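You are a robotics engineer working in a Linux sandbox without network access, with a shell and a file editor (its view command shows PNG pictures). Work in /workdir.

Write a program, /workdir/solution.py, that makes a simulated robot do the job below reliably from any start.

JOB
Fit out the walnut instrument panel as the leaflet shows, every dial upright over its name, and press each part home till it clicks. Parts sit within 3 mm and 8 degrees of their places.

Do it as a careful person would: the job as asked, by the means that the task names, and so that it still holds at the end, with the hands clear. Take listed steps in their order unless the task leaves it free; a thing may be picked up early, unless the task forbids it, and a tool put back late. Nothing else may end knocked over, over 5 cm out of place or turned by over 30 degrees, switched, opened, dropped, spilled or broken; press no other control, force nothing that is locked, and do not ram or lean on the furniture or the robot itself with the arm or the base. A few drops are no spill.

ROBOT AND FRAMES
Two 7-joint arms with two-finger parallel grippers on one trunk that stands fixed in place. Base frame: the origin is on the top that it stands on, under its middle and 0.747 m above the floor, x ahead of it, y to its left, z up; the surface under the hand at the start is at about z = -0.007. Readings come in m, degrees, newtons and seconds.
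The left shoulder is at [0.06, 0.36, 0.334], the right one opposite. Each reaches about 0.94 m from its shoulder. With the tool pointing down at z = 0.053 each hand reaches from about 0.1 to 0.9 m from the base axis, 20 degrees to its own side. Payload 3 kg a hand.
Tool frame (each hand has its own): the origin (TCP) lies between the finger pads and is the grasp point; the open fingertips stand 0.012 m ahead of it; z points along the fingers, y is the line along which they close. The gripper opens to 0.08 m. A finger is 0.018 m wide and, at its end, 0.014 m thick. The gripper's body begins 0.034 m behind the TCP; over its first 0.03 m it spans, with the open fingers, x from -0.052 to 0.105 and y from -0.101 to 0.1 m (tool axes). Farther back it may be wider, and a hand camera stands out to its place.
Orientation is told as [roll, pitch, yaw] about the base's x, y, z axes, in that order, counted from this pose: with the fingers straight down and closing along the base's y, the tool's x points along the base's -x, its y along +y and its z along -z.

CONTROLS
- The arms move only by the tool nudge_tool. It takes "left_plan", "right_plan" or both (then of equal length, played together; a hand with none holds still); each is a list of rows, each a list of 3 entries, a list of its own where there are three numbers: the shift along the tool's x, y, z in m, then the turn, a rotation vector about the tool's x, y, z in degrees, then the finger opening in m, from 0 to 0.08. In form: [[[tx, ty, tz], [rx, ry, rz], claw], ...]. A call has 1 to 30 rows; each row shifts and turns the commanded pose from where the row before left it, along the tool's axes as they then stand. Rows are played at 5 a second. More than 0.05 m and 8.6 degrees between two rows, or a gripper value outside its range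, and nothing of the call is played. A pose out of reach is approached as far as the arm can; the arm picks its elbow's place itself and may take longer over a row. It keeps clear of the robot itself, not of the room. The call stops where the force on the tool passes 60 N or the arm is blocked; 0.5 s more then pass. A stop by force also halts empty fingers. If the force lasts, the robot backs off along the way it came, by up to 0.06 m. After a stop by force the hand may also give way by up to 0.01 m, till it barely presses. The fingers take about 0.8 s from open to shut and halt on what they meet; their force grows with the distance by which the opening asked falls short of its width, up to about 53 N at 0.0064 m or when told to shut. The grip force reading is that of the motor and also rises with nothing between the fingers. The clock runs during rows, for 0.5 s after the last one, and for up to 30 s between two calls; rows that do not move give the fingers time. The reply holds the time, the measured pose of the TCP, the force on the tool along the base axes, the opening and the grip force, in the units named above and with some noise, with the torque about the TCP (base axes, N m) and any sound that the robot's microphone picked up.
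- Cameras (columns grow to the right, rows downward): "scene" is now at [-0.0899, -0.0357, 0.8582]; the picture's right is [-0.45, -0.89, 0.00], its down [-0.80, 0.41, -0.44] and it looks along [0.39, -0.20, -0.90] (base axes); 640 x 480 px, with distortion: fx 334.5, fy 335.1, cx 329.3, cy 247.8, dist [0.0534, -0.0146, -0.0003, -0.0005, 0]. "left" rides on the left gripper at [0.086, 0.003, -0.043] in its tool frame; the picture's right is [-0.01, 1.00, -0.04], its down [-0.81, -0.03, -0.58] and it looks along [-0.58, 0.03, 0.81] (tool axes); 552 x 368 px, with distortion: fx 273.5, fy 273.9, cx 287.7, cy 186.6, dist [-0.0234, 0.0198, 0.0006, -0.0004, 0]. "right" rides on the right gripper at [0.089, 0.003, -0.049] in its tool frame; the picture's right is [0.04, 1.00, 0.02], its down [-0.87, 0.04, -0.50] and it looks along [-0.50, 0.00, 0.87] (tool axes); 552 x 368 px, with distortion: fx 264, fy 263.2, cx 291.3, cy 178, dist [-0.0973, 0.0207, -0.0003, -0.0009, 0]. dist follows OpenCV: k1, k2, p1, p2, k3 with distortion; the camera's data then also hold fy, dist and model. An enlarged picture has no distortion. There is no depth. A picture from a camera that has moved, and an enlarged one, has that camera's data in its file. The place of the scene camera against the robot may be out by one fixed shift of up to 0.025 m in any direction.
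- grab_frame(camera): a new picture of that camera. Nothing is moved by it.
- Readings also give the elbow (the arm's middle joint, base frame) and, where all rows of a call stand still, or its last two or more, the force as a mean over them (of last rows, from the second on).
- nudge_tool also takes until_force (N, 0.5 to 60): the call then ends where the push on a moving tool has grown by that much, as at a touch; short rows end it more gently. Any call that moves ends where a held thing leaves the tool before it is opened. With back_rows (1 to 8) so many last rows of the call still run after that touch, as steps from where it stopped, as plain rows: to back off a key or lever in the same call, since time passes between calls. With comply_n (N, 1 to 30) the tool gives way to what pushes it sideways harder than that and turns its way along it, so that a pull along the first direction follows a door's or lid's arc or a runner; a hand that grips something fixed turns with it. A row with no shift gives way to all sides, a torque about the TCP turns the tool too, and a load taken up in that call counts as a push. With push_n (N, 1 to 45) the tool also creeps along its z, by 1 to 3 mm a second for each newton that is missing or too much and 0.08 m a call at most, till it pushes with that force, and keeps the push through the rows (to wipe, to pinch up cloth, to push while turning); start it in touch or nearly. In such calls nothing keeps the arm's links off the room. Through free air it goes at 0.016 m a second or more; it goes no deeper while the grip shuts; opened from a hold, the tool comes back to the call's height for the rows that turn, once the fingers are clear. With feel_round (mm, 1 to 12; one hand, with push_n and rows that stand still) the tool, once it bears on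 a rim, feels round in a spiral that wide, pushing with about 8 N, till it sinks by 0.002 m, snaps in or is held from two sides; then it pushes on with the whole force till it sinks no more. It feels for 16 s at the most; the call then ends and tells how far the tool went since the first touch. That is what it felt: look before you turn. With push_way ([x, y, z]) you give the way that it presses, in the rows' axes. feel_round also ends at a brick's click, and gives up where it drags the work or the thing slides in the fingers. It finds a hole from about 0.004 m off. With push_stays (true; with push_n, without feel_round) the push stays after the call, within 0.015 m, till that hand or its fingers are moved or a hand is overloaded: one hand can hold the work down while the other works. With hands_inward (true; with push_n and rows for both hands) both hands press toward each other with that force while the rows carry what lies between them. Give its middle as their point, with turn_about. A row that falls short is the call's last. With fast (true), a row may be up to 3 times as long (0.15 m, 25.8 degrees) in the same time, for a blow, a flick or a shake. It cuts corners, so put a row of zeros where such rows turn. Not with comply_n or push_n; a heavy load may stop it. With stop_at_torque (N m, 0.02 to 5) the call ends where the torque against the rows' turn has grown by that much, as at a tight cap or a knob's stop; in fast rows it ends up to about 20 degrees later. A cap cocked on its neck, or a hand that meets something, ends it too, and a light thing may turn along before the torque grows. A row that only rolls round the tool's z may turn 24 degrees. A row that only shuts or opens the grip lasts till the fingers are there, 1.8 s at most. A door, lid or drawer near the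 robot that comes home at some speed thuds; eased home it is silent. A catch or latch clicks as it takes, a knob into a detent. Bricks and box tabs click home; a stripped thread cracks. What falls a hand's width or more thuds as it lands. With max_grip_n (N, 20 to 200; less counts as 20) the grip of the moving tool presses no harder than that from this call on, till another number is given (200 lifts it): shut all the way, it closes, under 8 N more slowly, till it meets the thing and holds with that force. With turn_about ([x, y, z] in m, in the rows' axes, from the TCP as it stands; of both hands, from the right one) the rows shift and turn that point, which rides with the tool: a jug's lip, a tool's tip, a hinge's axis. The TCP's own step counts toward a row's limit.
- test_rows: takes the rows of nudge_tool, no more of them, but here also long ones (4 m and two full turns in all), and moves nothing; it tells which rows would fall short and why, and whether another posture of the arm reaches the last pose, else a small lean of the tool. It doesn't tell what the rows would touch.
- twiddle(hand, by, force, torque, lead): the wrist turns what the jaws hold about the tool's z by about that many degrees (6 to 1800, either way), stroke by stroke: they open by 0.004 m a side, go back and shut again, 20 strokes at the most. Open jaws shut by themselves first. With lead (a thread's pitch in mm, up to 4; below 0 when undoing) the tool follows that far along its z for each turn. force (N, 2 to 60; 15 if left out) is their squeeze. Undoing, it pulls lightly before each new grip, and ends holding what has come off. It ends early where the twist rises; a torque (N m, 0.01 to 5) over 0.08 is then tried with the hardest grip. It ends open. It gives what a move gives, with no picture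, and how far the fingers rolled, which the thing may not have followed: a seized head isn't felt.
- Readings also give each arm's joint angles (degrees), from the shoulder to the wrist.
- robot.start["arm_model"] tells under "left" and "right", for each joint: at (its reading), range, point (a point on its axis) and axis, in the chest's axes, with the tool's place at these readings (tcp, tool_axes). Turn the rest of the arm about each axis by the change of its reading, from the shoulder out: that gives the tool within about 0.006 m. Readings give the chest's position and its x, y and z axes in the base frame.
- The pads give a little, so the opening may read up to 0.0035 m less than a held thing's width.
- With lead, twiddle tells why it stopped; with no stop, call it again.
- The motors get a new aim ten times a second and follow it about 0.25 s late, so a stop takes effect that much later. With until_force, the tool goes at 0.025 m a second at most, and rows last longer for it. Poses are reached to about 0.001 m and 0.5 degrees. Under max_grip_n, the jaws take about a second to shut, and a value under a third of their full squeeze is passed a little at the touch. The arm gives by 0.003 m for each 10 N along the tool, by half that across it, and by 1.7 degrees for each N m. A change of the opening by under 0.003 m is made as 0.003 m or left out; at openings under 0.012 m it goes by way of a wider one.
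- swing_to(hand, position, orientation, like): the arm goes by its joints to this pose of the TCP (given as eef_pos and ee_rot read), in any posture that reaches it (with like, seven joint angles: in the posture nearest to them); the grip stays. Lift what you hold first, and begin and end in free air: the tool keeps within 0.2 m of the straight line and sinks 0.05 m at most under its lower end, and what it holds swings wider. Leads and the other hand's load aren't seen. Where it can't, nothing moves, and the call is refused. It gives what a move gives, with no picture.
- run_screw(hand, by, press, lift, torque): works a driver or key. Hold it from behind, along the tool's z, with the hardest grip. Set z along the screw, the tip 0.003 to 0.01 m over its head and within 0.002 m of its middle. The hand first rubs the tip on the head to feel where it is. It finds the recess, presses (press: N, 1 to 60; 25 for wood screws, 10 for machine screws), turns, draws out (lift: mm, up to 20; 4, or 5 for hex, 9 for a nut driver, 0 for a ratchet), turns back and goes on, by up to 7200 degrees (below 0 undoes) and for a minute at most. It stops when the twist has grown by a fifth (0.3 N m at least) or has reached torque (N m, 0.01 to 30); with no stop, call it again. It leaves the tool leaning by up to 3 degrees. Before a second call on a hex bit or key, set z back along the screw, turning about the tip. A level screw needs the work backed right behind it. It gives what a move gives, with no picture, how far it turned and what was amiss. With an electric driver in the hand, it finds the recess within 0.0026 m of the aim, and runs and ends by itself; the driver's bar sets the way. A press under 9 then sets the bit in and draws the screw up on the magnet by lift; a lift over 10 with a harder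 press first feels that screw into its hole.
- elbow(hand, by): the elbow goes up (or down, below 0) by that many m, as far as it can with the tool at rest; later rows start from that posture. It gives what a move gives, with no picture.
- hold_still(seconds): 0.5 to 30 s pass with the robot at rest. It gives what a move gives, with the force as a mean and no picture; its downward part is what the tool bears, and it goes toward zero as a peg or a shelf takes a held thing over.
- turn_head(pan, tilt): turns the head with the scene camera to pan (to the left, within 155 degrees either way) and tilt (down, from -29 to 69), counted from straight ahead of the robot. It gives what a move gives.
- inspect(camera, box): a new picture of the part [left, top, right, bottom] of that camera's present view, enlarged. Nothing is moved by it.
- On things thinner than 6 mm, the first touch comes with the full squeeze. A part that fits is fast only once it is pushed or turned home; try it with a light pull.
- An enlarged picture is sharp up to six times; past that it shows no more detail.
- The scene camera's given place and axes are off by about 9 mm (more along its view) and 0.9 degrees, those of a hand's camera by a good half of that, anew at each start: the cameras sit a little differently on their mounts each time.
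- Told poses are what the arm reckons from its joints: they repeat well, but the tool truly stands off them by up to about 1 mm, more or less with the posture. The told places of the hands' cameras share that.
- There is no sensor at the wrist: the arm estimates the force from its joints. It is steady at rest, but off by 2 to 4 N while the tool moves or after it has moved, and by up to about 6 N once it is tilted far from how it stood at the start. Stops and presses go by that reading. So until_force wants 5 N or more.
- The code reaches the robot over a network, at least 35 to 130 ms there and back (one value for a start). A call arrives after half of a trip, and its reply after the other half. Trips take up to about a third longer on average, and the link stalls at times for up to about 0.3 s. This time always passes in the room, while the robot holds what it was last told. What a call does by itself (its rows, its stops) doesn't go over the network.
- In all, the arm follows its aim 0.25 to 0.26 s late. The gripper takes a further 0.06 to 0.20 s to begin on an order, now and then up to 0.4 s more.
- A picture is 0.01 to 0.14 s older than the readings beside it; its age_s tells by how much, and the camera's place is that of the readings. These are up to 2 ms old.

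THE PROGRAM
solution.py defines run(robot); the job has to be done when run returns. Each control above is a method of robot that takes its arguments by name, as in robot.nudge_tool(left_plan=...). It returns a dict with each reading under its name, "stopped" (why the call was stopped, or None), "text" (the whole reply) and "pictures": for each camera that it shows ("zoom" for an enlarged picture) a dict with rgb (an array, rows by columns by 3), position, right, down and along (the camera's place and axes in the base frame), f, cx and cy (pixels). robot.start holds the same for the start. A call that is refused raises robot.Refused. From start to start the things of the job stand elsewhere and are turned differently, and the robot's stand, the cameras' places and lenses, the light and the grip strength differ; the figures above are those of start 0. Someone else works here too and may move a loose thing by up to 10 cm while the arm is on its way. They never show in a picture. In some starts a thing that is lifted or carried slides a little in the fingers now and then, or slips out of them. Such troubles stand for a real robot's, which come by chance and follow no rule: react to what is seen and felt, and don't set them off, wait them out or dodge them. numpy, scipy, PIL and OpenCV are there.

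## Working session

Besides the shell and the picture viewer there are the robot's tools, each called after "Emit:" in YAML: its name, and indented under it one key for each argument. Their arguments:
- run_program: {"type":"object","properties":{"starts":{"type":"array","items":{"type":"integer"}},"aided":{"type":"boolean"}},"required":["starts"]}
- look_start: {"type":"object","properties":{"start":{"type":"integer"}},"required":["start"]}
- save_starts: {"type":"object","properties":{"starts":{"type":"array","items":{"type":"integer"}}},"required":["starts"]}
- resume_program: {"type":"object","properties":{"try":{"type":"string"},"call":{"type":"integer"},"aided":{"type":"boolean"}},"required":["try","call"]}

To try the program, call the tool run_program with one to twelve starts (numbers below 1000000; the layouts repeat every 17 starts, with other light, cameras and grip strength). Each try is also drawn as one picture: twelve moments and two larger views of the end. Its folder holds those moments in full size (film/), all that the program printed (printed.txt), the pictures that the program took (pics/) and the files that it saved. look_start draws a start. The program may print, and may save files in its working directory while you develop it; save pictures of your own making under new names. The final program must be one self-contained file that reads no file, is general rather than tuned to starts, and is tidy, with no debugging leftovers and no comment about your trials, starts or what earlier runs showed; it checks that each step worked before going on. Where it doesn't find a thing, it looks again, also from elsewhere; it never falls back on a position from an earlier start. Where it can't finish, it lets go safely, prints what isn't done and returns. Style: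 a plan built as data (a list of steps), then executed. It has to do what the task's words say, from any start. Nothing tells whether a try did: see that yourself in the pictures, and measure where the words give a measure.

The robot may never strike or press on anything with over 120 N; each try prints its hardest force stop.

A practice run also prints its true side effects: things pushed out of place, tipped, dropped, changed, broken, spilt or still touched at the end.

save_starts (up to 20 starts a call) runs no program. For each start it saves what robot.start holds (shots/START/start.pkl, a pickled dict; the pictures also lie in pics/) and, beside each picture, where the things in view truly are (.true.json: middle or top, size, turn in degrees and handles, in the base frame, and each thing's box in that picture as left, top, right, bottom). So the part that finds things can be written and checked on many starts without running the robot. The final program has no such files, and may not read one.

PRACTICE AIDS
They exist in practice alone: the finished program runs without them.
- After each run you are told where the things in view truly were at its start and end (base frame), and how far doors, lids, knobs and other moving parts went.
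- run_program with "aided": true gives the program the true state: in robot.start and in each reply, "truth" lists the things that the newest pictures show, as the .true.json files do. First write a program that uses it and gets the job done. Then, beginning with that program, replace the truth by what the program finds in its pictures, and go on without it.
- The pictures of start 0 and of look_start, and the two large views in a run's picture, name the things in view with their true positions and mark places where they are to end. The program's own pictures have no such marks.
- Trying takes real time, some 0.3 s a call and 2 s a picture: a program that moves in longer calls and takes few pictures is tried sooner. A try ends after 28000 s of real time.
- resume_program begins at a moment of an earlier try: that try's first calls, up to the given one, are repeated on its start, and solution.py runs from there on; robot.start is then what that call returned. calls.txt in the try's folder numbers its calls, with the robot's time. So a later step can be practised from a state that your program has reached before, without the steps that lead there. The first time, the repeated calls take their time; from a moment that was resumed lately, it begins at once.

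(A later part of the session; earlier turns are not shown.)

```bash
cd /workdir && cat dev/src/40_room.py dev/src/50_plan.py
```

```text
# ---------------------------------------------------------------- free room
# A body is an array of points; it stands for their outline from above, filled up to the highest of them.

WALL = 0.425        # metres behind the middle of the panel
TALLEST = 0.3       # nothing on the bench is taller


def shoulder_bodies(limbs):
    """The arms' columns and the plates that they stand on."""
    outline = np.vstack([arc(0.074, 0.1, 0, 60, 5), [0, 0.1, 0.1], [-0.16, 0.1, 0.1]])
    plate = corners(0.22, 0.19, 0) - [0.01, 0, 0]
    return [body for limb in limbs
            for body in (limb.shoulder + np.vstack([outline, outline * [1, -1, 1]]), limb.shoulder * [1, 1, 0] + plate)]


def panel_bodies(panel):
    """The panel, its stand and the wall behind them."""
    bodies = [corners(*PANEL_SIZE, 0), corners(466, 146, 0), corners(486, 198, 10 - PANEL_HEIGHT),
              corners(3000, 600, 1000, 300 + WALL / panel.scale / MM)]
    bodies += [corners(22, 24, 9, 39.5) + [u, 0, 0] for u in (-222.5, 222.5)]
    bodies += [arc(3, KNOB.mouth) + [*seat, 0] for seat in KNOB_SEATS]
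    return [panel.at(*body.T) for body in bodies]


def leaflet_plane(points, panel):
    """The pose of the sheet that leans behind the panel (x along its foot, y up its face), and the points on it."""
    u, v, w = panel.local(points).T
    behind = points[(np.abs(u) < 300) & (v > 100) & (v < 380) & (w > -10)]
    if len(behind) < 100:
        raise Trouble("the leaflet cannot be made out")
    trials = np.random.default_rng(0).choice(behind, (300, 3))
    normals = unit(np.cross(trials[:, 1] - trials[:, 0], trials[:, 2] - trials[:, 0]))
    close = np.abs(behind @ normals.T - (trials[:, 0] * normals).sum(1)) < 0.004
    sheet = behind[close[:, np.argmax(close.sum(0) * (np.abs(normals @ turn_z(panel.yaw)[:, 1]) > 0.5))]]
    middle = sheet.mean(0)
    normal = np.linalg.svd(sheet - middle, full_matrices=False)[2][2]
    normal = normal * np.sign(normal[2])
    along = unit(np.cross(UP, normal))
    slope = np.cross(normal, along)
    return (middle - slope * (middle[2] - panel.table) / slope[2], np.column_stack([along, slope, normal])), sheet


def leaflet_bodies(points, views, panel):
    """The leaflet as a flight of steps; its sides lie where the white of the paper ends."""
    pose, sheet = leaflet_plane(points, panel)
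    sides = []
    for rough, inward in zip(np.percentile(moved(sheet, inverted(pose))[:, 0], [1, 99]), (1, -1)):
        strip = level_grid((rough - 0.03, rough + 0.03), (0.03, 0.17), 0, MM)
        grid = moved(strip, pose)
        steps = sum(np.gradient(np.log(view.colours(grid).mean(-1) + 25), axis=0) * view.shows(grid) for view in views)
        sides.append(strip[np.argmax(inward * steps.sum(1)), 0, 0] - inward * 2 * MM)
    length = np.ptp(sides) / np.sqrt(2) + 0.01
    back = moved(np.array([[x, length, -0.01] for x in sides]), pose) * [1, 1, 0]
    return [np.vstack([moved(np.array([[x, y, 2 * MM] for x in sides]), pose), back]) for y in np.arange(0, length, 0.004)]


def clutter_bodies(points, known):
    """Posts for those of the points that belong to none of the known bodies."""
    posts = np.unique(points[points[:, 2] < TALLEST].round(2), axis=0).tolist()
    for body in known:
        hull = cv2.convexHull(body[:, :2].astype(np.float32))
        posts = [post for post in posts if cv2.pointPolygonTest(hull, post[:2], True) < -0.03]
    return [post + arc(0.018, 0.02, count=8) for post in posts]


class Room:
    """How high things stand over each spot of the bench, once for each of a series of margins round them."""

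    CORNER, SPACING, SHAPE = np.array([-0.3, -1.3]), 0.002, (750, 1300)
    WIDENINGS = (3, 3, 5, 5, 9)                     # these add up to margins of 2, 4, 8, 12 and 20 mm
    CROWDING = (np.inf, 3.0, 1.5, 0.6, 0.25)        # what it costs to come within each of them

    def __init__(self, floor, bodies):
        heights = np.full(self.SHAPE, floor, np.float32)
        for body in sorted(bodies, key=lambda body: body[:, 2].max()):
            hull = cv2.convexHull(((body[:, :2] - self.CORNER) / self.SPACING).astype(np.float32))
            fill(heights, hull[:, 0, ::-1], float(body[:, 2].max()))
        self.bare = heights <= floor + MM
        self.layers = []
        for size in self.WIDENINGS:
            heights = cv2.dilate(heights, cv2.getStructuringElement(cv2.MORPH_ELLIPSE, (size, size)))
            self.layers.append(heights.ravel())

    def cells(self, points):
        return np.ravel_multi_index(np.round((points[:, :2] - self.CORNER) / self.SPACING).astype(int).T, self.SHAPE, mode="clip")

    def gaps(self, points):
        """How far each point is from the nearest thing, as seen from above."""
        return cv2.distanceTransform(self.bare.astype(np.uint8), cv2.DIST_L2, 5).ravel()[self.cells(points)] * self.SPACING

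    def depths(self, points):
        """For each margin: how far the points would have to rise to be clear."""
        cells = self.cells(points)
        return np.array([(layer[cells] - points[:, 2]).max(initial=-1) for layer in self.layers])

    def buries(self, point):
        return self.depths(point[None])[0] > 0.012

    def in_sight(self, points, eye):
        """Which of the points can be seen from there."""
        lines = points[..., None, :] + unit(eye - points)[..., None, :] * np.geomspace(0.012, 0.2, 24)[:, None]
        return (self.layers[0][self.cells(lines.reshape(-1, 3))].reshape(lines.shape[:-1]) < lines[..., 2]).all(-1)

    def crowding(self, points):
        return float(np.max(self.CROWDING, where=self.depths(points) > 0, initial=0))

    def walled(self, points):
        """Which of the points are at the wall, where rising does not help."""
        return self.layers[-1][self.cells(points)] > 0.8

    def lift(self, points):
        """How far the points should rise to pass by, with room to spare where that is cheap."""
        depths = self.depths(points[~self.walled(points)]) + 0.018
        return max(depths[1], min(depths[-1], depths[1] + 0.15), 0)


def level_route(limb, start, goal):
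    """Poses from start to goal that keep off the arm's own shoulder and turn the way the wrist allows."""
    ends = np.array([limb.flange(pose) - limb.shoulder for pose in (start, goal)])[:, :2]
    angles = np.array([tool_angles(pose[1]) for pose in (start, goal)])
    easy = -45 * np.sign(limb.shoulder[1])
    angles[:, 0] = easy + wrap(angles[:, 0] - bearing(ends) - easy)
    count = int(max(np.linalg.norm(ends[1] - ends[0]) / 0.015, np.ptp(angles, axis=0).max() / 6)) + 2
    radii = np.minimum(np.linalg.norm(ends, axis=1), 0.36)
    poses = []
    for share in np.linspace(0, 1, count):
        blend = np.array([1 - share, share])
        spot = blend @ ends
        spot = unit(spot) * max(np.linalg.norm(spot), blend @ radii)
        yaw, pitch, roll = blend @ angles
        axes = tool_axes(yaw + bearing(spot), pitch, roll)
        position = np.r_[limb.shoulder[:2] + spot + limb.length * axes[:2, 2], blend @ [start[0][2], goal[0][2]]]
        poses.append((position, axes))
    return poses


def arched(poses, lifts):
    """The poses raised into one arch that gives each at least its lift."""
    heights = np.array([pose[0][2] for pose in poses])
    needed = ndimage.maximum_filter1d(np.where(np.array(lifts) > 0, heights + lifts, 0), 5)
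    needed = np.maximum(needed, heights)
    arch = np.minimum(np.maximum.accumulate(needed), np.maximum.accumulate(needed[::-1])[::-1])
    return [raised(pose, lift) for pose, lift in zip(poses, arch - heights)]


# ---------------------------------------------------------------- choosing poses

def shell(low, high, spacing):
    """Points on the faces of a box."""
    grid = np.stack(np.meshgrid(*(np.linspace(a, b, int((b - a) / spacing) + 2) for a, b in zip(low, high))), -1)
    return grid[((grid == low) | (grid == high)).any(-1)]


PALM = 0.031        # how far behind the TCP the gripper's body begins
INNER_REACH = 0.45  # this near to its shoulder, a hand is clear of the wall however it turns
WRIST = np.vstack([arc(radius, side, 0, 342, 20) for radius, side in ((46, -50), (48, 0), (48, 50), (48, 100), (27, 127))]) * MM


class Hand:
    """A gripper at one opening, with what it holds: the room it takes up and the poses that suit it."""

    def __init__(self, arms, name, opening, load=()):
        self.limb, self.bases, self.opening = arms.limb[name], [limb.shoulder for limb in arms.limb.values()], opening
        y, eye = opening / 2 / MM, arms.eye[name] / MM
        half = np.vstack([shell((-9, y, -8), (9, y + 15, 12), 4),
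                          shell((-10.5, y + 8, -17), (10.5, y + 21, -8), 6),
                          shell((-10.5, y + 10, -35), (10.5, y + 27, -17), 6),
                          shell((-23, 0, -115), (23, 103, -PALM / MM), 9),
                          shell((-53, 0, -86), (0, 18, -44), 9),
                          shell((0, 0, -100), (eye[0] + 28, 21, eye[2] + 11), 9),
                          shell((-34, 0, -150), (34, 90, -108), 15),
                          *(arc(47, z, 0, 180, 10) for z in range(-280, -100, 25))]) * MM
        self.points = np.vstack([half, half * [1, -1, 1], *load])

    def bulk(self, pose, posture, swivels=(-7, 7)):
        """Points on the gripper and on the forearm, which may stand turned about the tool by these angles."""
        points = moved(self.points, pose)
        if posture is None:
            return points
        (elbow, wrist, _), flange, along = posture, self.limb.flange(pose), pose[1][:, 2]
        outward = unit(flange - wrist)
        housing = wrist - flange + WRIST @ [along, outward, np.cross(along, outward) * np.sign(self.limb.shoulder[1])]
        housing = flange + np.vstack(housing @ turn_about(np.outer(np.radians(swivels), along)))
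        forearm = np.vstack([housing + share * (elbow - wrist) for share in (0, 0.2, 0.45)])
        return np.vstack([points, forearm[apart(forearm, self.limb.shoulder) > 0.22]])

    def sweep(self, pose):
        """Where the gripper and the forearm may be at a pose, however the elbow has sagged."""
        return self.bulk(pose, self.limb.posture(pose), (-45, -22, 0, 22, 45))

    def strain(self, room, pose):
        """What speaks against a pose: 0 for an easy one with room all round, infinite for an impossible one."""
        radius = apart(self.limb.flange(pose), self.limb.shoulder)
        possible = 0.285 < radius < 0.78 and room.depths(moved(self.points, pose))[0] <= 0
        posture = self.limb.posture(pose) if possible else None
        if posture is None:
            return np.inf
        slack = self.limb.slack(posture[2])
        if slack[6] < 12 or slack[3:].min() < 5:
            return np.inf
        bulk = self.bulk(pose, posture)
        worries = [(0.34 - radius) / 0.012, (radius - 0.7) / 0.03, (40 - slack[6]) / 10, (20 - slack[4:6].min()) / 5]
        worries += [(0.11 - apart(bulk[bulk[:, 2] < 0.125], base).min(initial=1)) / 0.004
                    for base in self.bases if apart(pose[0], base) < 0.24]
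        worries += [(0.15 - apart(bulk, base).min()) / 0.01
                    for base in self.bases if base is not self.limb.shoulder and apart(pose[0], base) < 0.35]
        return np.maximum(worries, 0).sum() + room.crowding(bulk)

    def route(self, room, start, goal):
        """The legs of a way that rises, passes over everything and comes straight down on the goal."""
        def arch(*stops):
            poses = [pose for pair in zip(stops, stops[1:]) for pose in level_route(self.limb, *pair)]
            sweeps = [self.sweep(pose) for pose in poses]
            return arched(poses, [room.lift(sweep) for sweep in sweeps]), any(room.walled(sweep).any() for sweep in sweeps)

        def crown(poses):
            return max(pose[0][2] for pose in poses)

        if apart(start[0], goal[0]) < 0.01 and np.allclose(start[1], goal[1], atol=0.1):
            return [start, [raised(goal, crown([start, goal]) - goal[0][2])], goal]
        poses, walled = arch(start, goal)
        if walled or crown(poses) > max(crown([start, goal]) + 0.05, 0.25):
            detour, _ = arch(start, *(self.limb.drawn_in(pose, INNER_REACH) for pose in (start, goal)), goal)
            poses = detour if walled or crown(detour) < crown(poses) - 0.03 else poses
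        return [poses[0], poses, goal]


EASY_LEANS = (0, 8, 16, 23, 30, 35, 40, 45, -8, -15, -22)
ALL_LEANS = range(-38, 66, 4)
TO_TAKE, TO_LET_GO = 0.011, 0.006       # how much wider than a part the fingers open


@dataclass
class Hold:
    """One way to hold a part."""
    cost: float
    grip: tuple         # the tool's pose in the part's own frame
    spins: np.ndarray   # how far the grip may be turned about the part when it is taken
    width: float
    opening: float
    rough: bool = False  # whether the part may turn as the fingers close


@dataclass
class Transfer:
    """One way to take a part and set it down elsewhere."""
    cost: float
    hand: str
    part: Part
    hold: Hold
    spin: float
    goal: tuple         # the part's pose as it is let go
    seat: tuple         # None for a goal on the table

    @property
    def pick(self):
        return composed(spun(self.part.pose, self.spin), self.hold.grip)

    @property
    def release(self):
        return composed(self.goal, self.hold.grip)


def lowest_edge(axes):
    """From the TCP to the middle of the fingertips' lowest edge, or of their ends where those lie level."""
    return axes @ [-0.009 * np.sign(axes[2, 0]) * (abs(axes[2, 0]) > 0.05), 0, 0.012]


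def grip_at(depth, turn, lean, roll=0.0):
    axes = tool_axes(turn, lean, roll)
    return (-depth - lowest_edge(axes)[2]) * UP, axes


def lean_of(axes):
    return np.degrees(np.arctan2(axes[2, 0], -axes[2, 2]))


def lean_cost(lean):
    return max(lean / 14, -lean / 10)


def seat_pose(kind, seat, panel, short=0.0):
    """The pose of a part in its seat, `short` nominal millimetres from home."""
    return panel.at(*seat, kind.seated + short), turn_z(panel.yaw)


class Planner:
    """Weighs the ways to move one part, in a room that does not hold it."""

    def __init__(self, arms, room, panel, kind, thorough):
        self.arms, self.room, self.panel, self.kind, self.thorough = arms, room, panel, kind, thorough
        self.scale = panel.scale * MM
        self.leans, self.stride = (ALL_LEANS, 7.5) if thorough else (EASY_LEANS, 15)
        self.spins = np.arange(0, 360, kind.symmetry or self.stride)
        self.hand = functools.cache(functools.partial(Hand, arms))

    def width(self, turn, points=None):
        return np.ptp((self.kind.points if points is None else points) @ turn_z(turn)[:, 1]) * self.scale

    def upright_holds(self, makeshift):
        """Holds on a standing part. The makeshift ones, shallow or askew, only do to move it on the table."""
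        kind = self.kind
        styles = [(2 * rank, depth, 0) for rank, depth in enumerate(kind.holds)]
        sides = [(0, turn, 0) for turn in np.arange(0, max(kind.symmetry, 1), 90 if kind.symmetry == 180 else self.stride)]
        if makeshift:
            styles += [(2.5 + abs(roll) / 6, kind.holds[-1] - 4, roll) for roll in (0, -9, 9) if kind.holds[-1] > 10]
        if makeshift and kind.symmetry == 180:
            sides += [(cost, sign * turn, sign * skew) for sign in (-1, 1) for cost, turn, skew in
                      ((0.5, 0, 11), (0.5, 90, 12), (1, 90, 24), (1.5, 34, 0), (2, 24, 0), (2, 45, 0))]
        return [Hold(first + second + lean_cost(lean), grip_at(depth * self.scale, turn, lean, roll), self.spins + skew,
                     self.width(turn), min(self.width(turn + skew) + TO_TAKE, OPEN), kind.symmetry == 180 and (turn + skew) % 90 != 0)
                for (first, depth, roll), (second, turn, skew), lean in itertools.product(styles, sides, self.leans)]

    def low_grip(self, hand, part, point, axes):
        """The grip that has a point of the part between the pads, with the hand clear of the ground; None if there is none."""
        tool = raised((point, axes), max(self.room.depths(moved(hand.points, (point, axes)))[0] + 1.2 * MM, 0))
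        on_pads = (np.abs(moved(point, inverted(tool))) < np.array([6.5, 2, 9.5]) * MM).all()
        under_palm = moved(part.body(self.panel.scale), inverted(tool))[:, 2].min() > -PALM
        return composed(inverted(part.pose), tool) if on_pads and under_palm else None

    def fallen_holds(self, part):
        """Holds across a part that lies or stands on its head: by its widest place or by its foot."""
        kind, best = self.kind, {}
        widest = kind.points[kind.points[:, 1] > kind.points[:, 1].max() - 0.1]
        places = [(0, widest[:, 2].mean()), (2, 3.5 - kind.length)]
        turns = range(0, 360, 90 if kind.symmetry == 180 else 15)
        for (extra, level), lean, turn, name in itertools.product(places, range(-178, 180, 4), turns, HANDS):
            point, axes = composed(part.pose, (level * self.scale * UP, tool_axes(turn, lean)))
            if abs(axes[2, 1]) < 0.16 and ALL_LEANS[0] <= lean_of(axes) <= ALL_LEANS[-1]:
                hand = self.hand(name, min(self.width(turn) + TO_TAKE, OPEN))
                grip = self.low_grip(hand, part, point, axes)
                cost = hand.strain(self.room, composed(part.pose, grip)) if grip else np.inf
                if cost < best.get((level, lean, name), [np.inf])[0]:
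                    width = self.width(turn, kind.points[kind.points[:, 2] < level + 14])
                    best[level, lean, name] = cost, Hold(extra + lean_cost(lean_of(axes)) / 3, grip, np.zeros(1), width, hand.opening)
        return [hold for _, hold in best.values()]

    def rough_holds(self, part, stride, shifts):
        """Holds round the middle of a part from any side, with the pads shifted by these lengths."""
        body = part.body(self.panel.scale) - part.middle
        for yaw, lean, shift in itertools.product(range(0, 360, stride), range(-20, 61, stride), shifts):
            axes = tool_axes(yaw + bearing(part.pose[1][:, 1]), lean)
            width = round(2 * np.abs(body @ axes[:, 1]).max(), 3)
            grip = self.low_grip(self.hand(HANDS[0], width + TO_LET_GO), part, part.middle + shift * axes[:, 0], axes)
            if grip and width + TO_LET_GO <= OPEN:
                cost = 1 + 3 * abs(np.sin(np.radians(2 * yaw))) + lean_cost(lean) + abs(shift) / 0.002
                yield Hold(cost, grip, np.zeros(1), width, width + TO_LET_GO, True)

    def feasible(self, hand, grip, places):
        """The cost, the tool's yaw and the index for each of these (cost, pose of the part) that the hand can reach."""
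        tools = [composed(pose, grip) for _, pose in places]
        costs = [extra + hand.strain(self.room, tool) for (extra, _), tool in zip(places, tools)]
        return [(cost, bearing(-tool[1][:, 0]), index) for index, (cost, tool) in enumerate(zip(costs, tools)) if cost < np.inf]

    def transfers(self, part, holds, goals_for, seat=None):
        """For each hand and hold that is not much worse than the best, the easiest ways to its (cost, goal)."""
        ways = []
        for hold, name in itertools.product(sorted(holds, key=lambda hold: hold.cost), HANDS):
            spare = min([way.cost for way in ways], default=np.inf) + 1.5 - hold.cost
            picks = [(0, spun(part.pose, spin)) for spin in hold.spins if spare > 0]
            picks = self.feasible(self.hand(name, hold.opening), hold.grip, picks)
            goals = [goal for goal in goals_for(hold.grip) if goal[0] < spare - min(picks)[0]] if picks else []
            sets = self.feasible(self.hand(name, hold.width + TO_LET_GO), hold.grip, goals)
            now, taken = bearing(-self.arms.aim[name][1][:, 0]), []
            pairs = sorted((first + second + (abs(wrap(here - now)) + abs(wrap(there - here))) / 250, (here, there), pick, goal)
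                           for (first, here, pick), (second, there, goal) in itertools.product(picks, sets))
            for cost, yaws, pick, goal in pairs[:40]:
                if len(taken) < 3 and all(np.abs(wrap(np.subtract(yaws, other))).max() > 10 for other in taken):
                    taken.append(yaws)
                    ways.append(Transfer(hold.cost + cost, name, part, hold, hold.spins[pick], goals[goal][1], seat))
        return sorted(ways, key=lambda way: way.cost)

    def to_seat(self, part, seat):
        """A part is let go before the fingers meet the panel, or earlier still where its neighbours leave no room."""
        def goals_for(grip):
            short = max(1.2 - (grip[0] + lowest_edge(grip[1]))[2] / self.scale - kind.seated, 0)
            return [(more / 3, spun(seat_pose(kind, seat, self.panel, short + more), spin))
                    for more in (0, 6, 12) if short + more < kind.stem - 7 for spin in self.spins]

        kind = self.kind
        if part.upright:
            return self.transfers(part, self.upright_holds(False), goals_for, seat)
        return [] if kind.symmetry == 360 else self.transfers(part, self.fallen_holds(part), goals_for, seat)

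    def free_spots(self):
        """Places on the table, well clear of everything and handy for the arms, the best first."""
        spots = level_grid((0.25, 0.56), (-0.7, 0.7), self.panel.table, 0.02).reshape(-1, 3)
        spots = spots[np.abs(self.panel.local(spots)[:, 0]) < 470]
        reach = np.array([np.abs(apart(spots, limb.shoulder) - 0.47) for limb in self.arms.limb.values()])
        gaps = self.room.gaps(spots)
        merit = np.where(gaps > self.kind.radius * self.scale + 0.025, np.minimum(gaps, 0.1) - 0.2 * reach.min(0), -np.inf)
        chosen = []
        while len(chosen) < 5 and np.isfinite(merit.max()):
            chosen.append(spots[merit.argmax()])
            merit[apart(spots, chosen[-1]) < 0.15] = -np.inf
        return chosen

    def by_way_of_table(self, part, seat):
        """Ways to set a standing part down where it can be taken afresh; their costs include the way on to the seat."""
        kind, goals = self.kind, []
        onward = Planner(self.arms, self.room, self.panel, kind, False)
        for spot, yaw in itertools.product(self.free_spots, np.arange(0, max(kind.symmetry, 1), kind.symmetry / 4 or 1)):
            stop = Part(kind, kind.resting(spot, turn_z(self.panel.yaw + yaw), self.panel.scale))
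            goals += [(way.cost + 2, spun(stop.pose, spin)) for way in onward.to_seat(stop, seat)[:1] for spin in onward.spins]
        return self.transfers(part, self.upright_holds(True), lambda grip: goals)

    def all_round(self, axes):
        """The poses of the part at rest on the free spots, turned from these axes in every direction."""
        return [self.kind.resting(spot, turn_z(yaw) @ axes, self.panel.scale)
                for spot in self.free_spots[:4] for yaw in range(0, 360, 30)]

    def to_rights(self, part):
        """Ways to set a fallen part down on its foot, or failing that on its side with room round it."""
        @functools.cache
        def onward(x, y, heading):
            """How hard it is to take the part at a flat angle once it lies there."""
            point = np.array([x, y, self.panel.table + max(kind.radius * self.scale, 0.018)])
            return min(10, *(self.hand(name, OPEN / 2).strain(self.room, (point, tool_axes(heading + turn, lean)))
                             for name in HANDS for turn, lean in ((0, 50), (180, -22))))

        def goals_for(grip):
            for (cost, tilt, play), off in itertools.product(rests, (0, -0.5, 0.5, -1, 1)):
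                axes = tipped(tilt + off * play) @ turn_z(90 - bearing(grip[1][:, 1]))
                lean = lean_of(axes @ grip[1])
                for pose in self.all_round(axes) if ALL_LEANS[0] <= lean <= ALL_LEANS[-1] else ():
                    x, y, _ = moved(-kind.length / 6 * self.scale * UP, pose).round(2)
                    later = onward(x, y, round(bearing(pose[1][:, 2]))) if tilt else 0
                    yield cost + 1.5 * abs(off) + lean_cost(lean) / 3 + later, pose

        kind = self.kind
        rests = [(2, 0, 0.4 * kind.topples)] * (kind.topples > 8) + [(20, kind.lies, 20), (20, -kind.lies, 20)]
        return self.transfers(part, self.fallen_holds(part), goals_for)

    def out_of_corner(self, part):
        """Ways to set a part down just as it rests, but with room round it."""
        goals = [(30, pose) for pose in self.all_round(part.pose[1])]
        attempts = (self.fallen_holds(part), self.rough_holds(part, 10, [0]), self.rough_holds(part, 4, [0, -0.004, 0.004]))
        return next(filter(None, (self.transfers(part, holds, lambda grip: goals) for holds in attempts)), [])

    def to_table(self, part, seat):
        if not part.upright:
            return self.to_rights(part) or self.out_of_corner(part)
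        if self.kind.topples < (8 if self.thorough else 18):
            return []
        return self.by_way_of_table(part, seat) or (self.out_of_corner(part) if self.thorough else [])
```

```bash
cd /workdir && cat dev/src/30_panel.py dev/src/32_fit.py | head -240
```

```text
# ---------------------------------------------------------------- the panel
# On the panel, u runs to the right, v towards the dials' tops and w up from its face.

PANEL_SIZE = (440, 170)
PANEL_HEIGHT = 70.6
DIAL_SEATS = [(u, 46) for u in (-152, -76, 0, 76, 152)]
JEWEL_SEATS = [(u, -8) for u in (-190, -114, -38, 38, 114, 190)]
ROCKER_SEATS = [(u, -53) for u in (-114, -57, 57, 114)]
CHOKE_SEAT = (0, -53)
KNOB_SEATS = [(-174, -53), (174, -53)]
HOLES = {**dict.fromkeys(DIAL_SEATS, circle(26.25)), **dict.fromkeys(JEWEL_SEATS, circle(5.75, count=32)),
         **dict.fromkeys(ROCKER_SEATS, rectangle(18.9, 28.5, count=10)), CHOKE_SEAT: circle(7.25, count=32)}


@dataclass
class Panel:
    origin: np.ndarray
    yaw: float
    scale: float

    @property
    def table(self):
        return self.origin[2] - PANEL_HEIGHT * self.scale * MM

    def at(self, u, v, w=0.0):
        local = np.stack(np.broadcast_arrays(u, v, w), -1)
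        return self.origin + local @ turn_z(self.yaw).T * self.scale * MM

    def local(self, points):
        return (points - self.origin) @ turn_z(self.yaw) / (self.scale * MM)

    def covers(self, points, margin=0.0):
        return (np.abs(self.local(points)[..., :2]) < np.array(PANEL_SIZE) / 2 + margin).all(-1)

    def rim(self, seat):
        return placed(HOLES[seat], self.at(*seat), turn_z(self.yaw), self.scale)


def level_grid(x_range, y_range, height, cell):
    x, y = np.meshgrid(np.arange(*x_range, cell), np.arange(*y_range, cell), indexing="ij")
    return np.stack([x, y, np.full_like(x, height)], -1)


def spot_panel(view):
    """The panel's rough place in one view, by the red of its wood round the dials' holes, and a score."""
    cell, height = 0.003, 0.065
    grid = level_grid((0.0, 0.75), (-0.85, 0.85), height, cell)
    colours = view.colours(grid, 0.8)
    red = (colours[..., 0] - colours[..., 1]) / (colours[..., 0] + colours[..., 1] + 10)
    red = np.clip(red - cv2.GaussianBlur(red, (0, 0), 12), -0.05, 0.05) * view.shows(grid)
    red = (red + np.random.default_rng(0).normal(0, 0.003, red.shape)).astype(np.float32)
    window = level_grid((-0.15, 0.15), (-0.27, 0.27), 0.0, cell)
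    best = (-1.0, None)
    for yaw, scale in itertools.product(np.arange(-114, -65, 2.0), np.arange(0.86, 1.17, 0.025)):
        u, v, _ = np.moveaxis(Panel(np.zeros(3), yaw, scale).local(window), -1, 0)
        wood = (np.abs(u) < PANEL_SIZE[0] / 2) & (np.abs(v) < PANEL_SIZE[1] / 2)
        for seat in DIAL_SEATS:
            wood &= np.hypot(u - seat[0], v - seat[1]) > 25
        wood = wood.astype(np.float32)
        scores = cv2.matchTemplate(red, wood - cv2.GaussianBlur(wood, (0, 0), 12), cv2.TM_CCOEFF_NORMED)
        at = np.unravel_index(scores.argmax(), scores.shape)
        if scores[at] > best[0]:
            best = float(scores[at]), Panel(grid[at] - window[0, 0], yaw, scale)
    return best


def sight_holes(view, panel, doubt):
    """Where the view shows each hole, given a panel whose place may be out by `doubt` metres."""
    seats = [seat for seat in HOLES if view.shows(panel.rim(seat)[:, :3], 6).all()]
    if len(seats) < 3:
        return []
    edges = Edges(view)
    middle = np.mean([panel.at(*seat) for seat in seats], 0)
    size = view.pixel_size(middle)
    shift, _ = Edges(view, 1.5).slide(np.vstack([panel.rim(seat)[::2] for seat in seats]), min(doubt / size, 36))
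    offset = view.on_level(view.project(middle) + shift, middle[2]) - middle
    near = Panel(panel.origin + offset, panel.yaw, panel.scale)
    found = [(seat, *edges.centre(near.rim(seat), near.at(*seat), 1 + doubt / size / 5)) for seat in seats]
    return [(seat, pixel) for seat, pixel, share in found if share > 0.5]


def adjust(panel, mounts, views, doubt):
    """Fits the panel's place and scale and the cameras' mounts to the holes that the views show."""
    sightings = [(view, sight_holes(view, panel, doubt)) for view in views]
    sightings = [(view, *map(np.array, zip(*found))) for view, found in sightings if found]
    if not sightings:
        raise Trouble("the panel's holes cannot be made out")

    def unpack(values):
        return Panel(values[:3], values[3], values[4]), dict(zip(HANDS, values[5:].reshape(2, 6)))

    def misses(values):
        trial, mount = unpack(values)
        result = [values[5:] / np.tile([0.02] * 3 + [0.04] * 3, 2), [(values[2] - 0.065) / 0.1]]
        for view, seats, pixels in sightings:
            view.correct(mount[view.hand])
            points = trial.at(*seats.T)
            size = view.pixel_size(points.mean(0)) / MM
            result.append(((view.project(points) - pixels) * size / np.hypot(1, size)).ravel())
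        return np.concatenate(result)

    start = np.r_[panel.origin, panel.yaw, panel.scale, mounts["left"], mounts["right"]]
    fit = least_squares(misses, start, loss="soft_l1", f_scale=0.2, x_scale="jac")
    fit = least_squares(misses, fit.x, loss="cauchy", f_scale=0.3, x_scale="jac")
    panel, found = unpack(fit.x)
    mounts.update(found)
    for view in views:
        view.correct(mounts[view.hand])
    hands = np.concatenate([[view.hand] * 2 * len(seats) for view, seats, _ in sightings])
    good = np.abs(fit.fun[13:]) < 0.5
    return panel, {hand: int(good[hands == hand].sum() // 2) for hand in HANDS}


# ---------------------------------------------------------------- measuring a part

def polygon(piece, pixels):
    """Which of a piece's points make up its outline in a picture, in order."""
    return np.arange(len(pixels)) if piece.flat else cv2.convexHull(pixels.astype(np.float32), returnPoints=False).ravel()


def fill(image, pixels, value):
    cv2.fillPoly(image, [np.round(16 * np.clip(pixels, -2000, 2000)).astype(np.int32)], value, shift=4)


def far_to_near(pieces, level):
    """The pieces in the order in which they cover each other, for an eye at this level of the part."""
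    above = [piece for piece in pieces if piece.points[:, 2].min() > level]
    return above[::-1] + [piece for piece in pieces if piece not in above]


def projected(pieces, pose, scale, view):
    """Each piece with the corners of its outline, from the farthest to the nearest."""
    for piece in far_to_near(pieces, moved(view.position, inverted(pose))[2] / (scale * MM)):
        points = moved(piece.points * scale * MM, pose)
        yield piece, points[polygon(piece, view.project(points))]


def visible_outline(pieces, pose, scale, view):
    """Rows of a point and a direction along the edges of a part that the view shows."""
    covered = np.zeros(view.size[::-1], np.uint8)
    rows = []
    for _, points in list(projected(pieces, pose, scale, view))[::-1]:
        sides = np.roll(points, -1, 0) - points
        marks = np.r_[0, np.cumsum(np.linalg.norm(sides, axis=1))]
        along = np.arange(0.4 * MM, marks[-1], 1.2 * MM)
        side = np.searchsorted(marks, along) - 1
        samples = points[side] + unit(sides[side]) * (along - marks[side])[:, None]
        rows.append(np.hstack([samples, unit(sides[side])])[look_up(covered, view.project(samples)) == 0])
        fill(covered, view.project(points), 255)
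    outline = np.vstack(rows)
    return outline[view.shows(outline[:, :3])]


def plain_share(pieces, pose, scale, views):
    """Of a part's edges that ought to stand out, the share that the views show in their places."""
    found = []
    for view in views:
        edges, drawing = Edges(view, 1.2), np.full(view.rgb.shape, 255, np.float32)
        for piece, points in projected(pieces, pose, scale, view):
            fill(drawing, view.project(points), piece.colour)
        pixels, normals = edges.drawn(visible_outline(pieces, pose, scale, view))
        plain = np.abs(look_up(drawing, pixels + 2 * normals) - look_up(drawing, pixels - 2 * normals)).max(1) > 40
        offsets, weights = edges.nearest(pixels[plain], normals[plain], 4)
        found += list((weights > 0.15) & (np.abs(offsets) < 2))
    girth = np.ptp(np.vstack([piece.points for piece in pieces]), axis=0).sum()
    return sum(found) / max(len(found), 2.5 * girth)


class Fitting:
    """Lays the outline of a part on the edges in some views.

    A change of pose has six numbers: millimetres along the frame's axes, then degrees about them.
    """

    def __init__(self, pieces, scale, views, frame):
        self.pieces, self.scale, self.frame = pieces, scale, frame
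        self.edges = [Edges(view, 1.2) for view in views]

    def changed(self, pose, change):
        return pose[0] + self.frame @ change[:3] * MM, turn_about(self.frame @ np.radians(change[3:])) @ pose[1]

    def outlines(self, pose):
        outlines = [(edges, visible_outline(self.pieces, pose, self.scale, edges.view)) for edges in self.edges]
        return [(edges, outline) for edges, outline in outlines if len(outline) > 20]

    def support(self, pose, changes):
        """How well the outline lies on edges after each of these changes."""
        shifts = changes[:, None, :3] @ self.frame.T * MM
        turns = turn_about(np.radians(changes[:, 3:]) @ self.frame.T).transpose(0, 2, 1)
        total = np.zeros(len(changes))
        for edges, outline in self.outlines(pose):
            outline = outline[::len(outline) // 250 + 1]
            trials = np.concatenate([pose[0] + shifts + (outline[:, :3] - pose[0]) @ turns, outline[:, 3:] @ turns], -1)
            total += edges.support(*edges.drawn(trials))
        return total / len(self.edges)

    def misses(self, pose, reach):
        """Per point of the outline: how many pixels off its edge lies, a weight, and how a change moves it."""
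        rows = [np.zeros((1, 8))]
        for edges, outline in self.outlines(pose):
            pixels, normals = edges.drawn(outline)
            local = moved(outline[:, :3], inverted(pose))
            slopes = [((edges.view.project(moved(local, self.changed(pose, change))) - pixels) * normals).sum(1) / 0.01
                      for change in 0.01 * np.eye(6)]
            rows.append(np.column_stack([*edges.nearest(pixels, normals, reach), *slopes]))
        rows = np.vstack(rows)
        return rows[:, 0], rows[:, 1], rows[:, 2:]


def measure(pieces, guess, scale, views, reach, frame=np.eye(3)):
    """The pose in which the pieces fit the views best, up to a change of `reach` from the guess, and the share found."""
    fitting, reach = Fitting(pieces, scale, views, frame), np.array(reach, float)
    state = np.zeros(6)
    stride = max(1.5 * min(view.pixel_size(guess[0]) for view in views) / MM, 0.3, reach[:3].min() / 8)
    for steps in (np.array([stride] * 3 + [0] * 3), np.array([0] * 3 + [max(1, reach[3:].min() / 5)] * 3)):
        spans = [np.arange(-(span // step), span // step + 1) * step if step and span >= 2 else [0.0]
                 for span, step in zip(reach, steps)]
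        changes = np.array(list(itertools.product(*spans)))
        doubt = 0.02 * (((state + changes) / (reach + 1e-3)) ** 2).sum(1)
        state = state + changes[np.argmax(fitting.support(fitting.changed(guess, state), changes) - doubt)]
    prior = 1 / (reach / 6 + 1e-4) ** 2
    for pixel_reach in (6, 4, 3, 3):
        offsets, weights, slopes = fitting.misses(fitting.changed(guess, state), pixel_reach)
        change = np.zeros(6)
        for _ in range(4):
            trust = weights / (1 + ((offsets - slopes @ change) / (pixel_reach / 4)) ** 2)
            change = np.linalg.solve((slopes.T * trust) @ slopes + np.diag(prior), (slopes.T * trust) @ offsets - prior * state)
        state = state + change
    return fitting.changed(guess, state), float(np.mean((weights > 0.15) & (np.abs(offsets - slopes @ change) < 1.5)))
```

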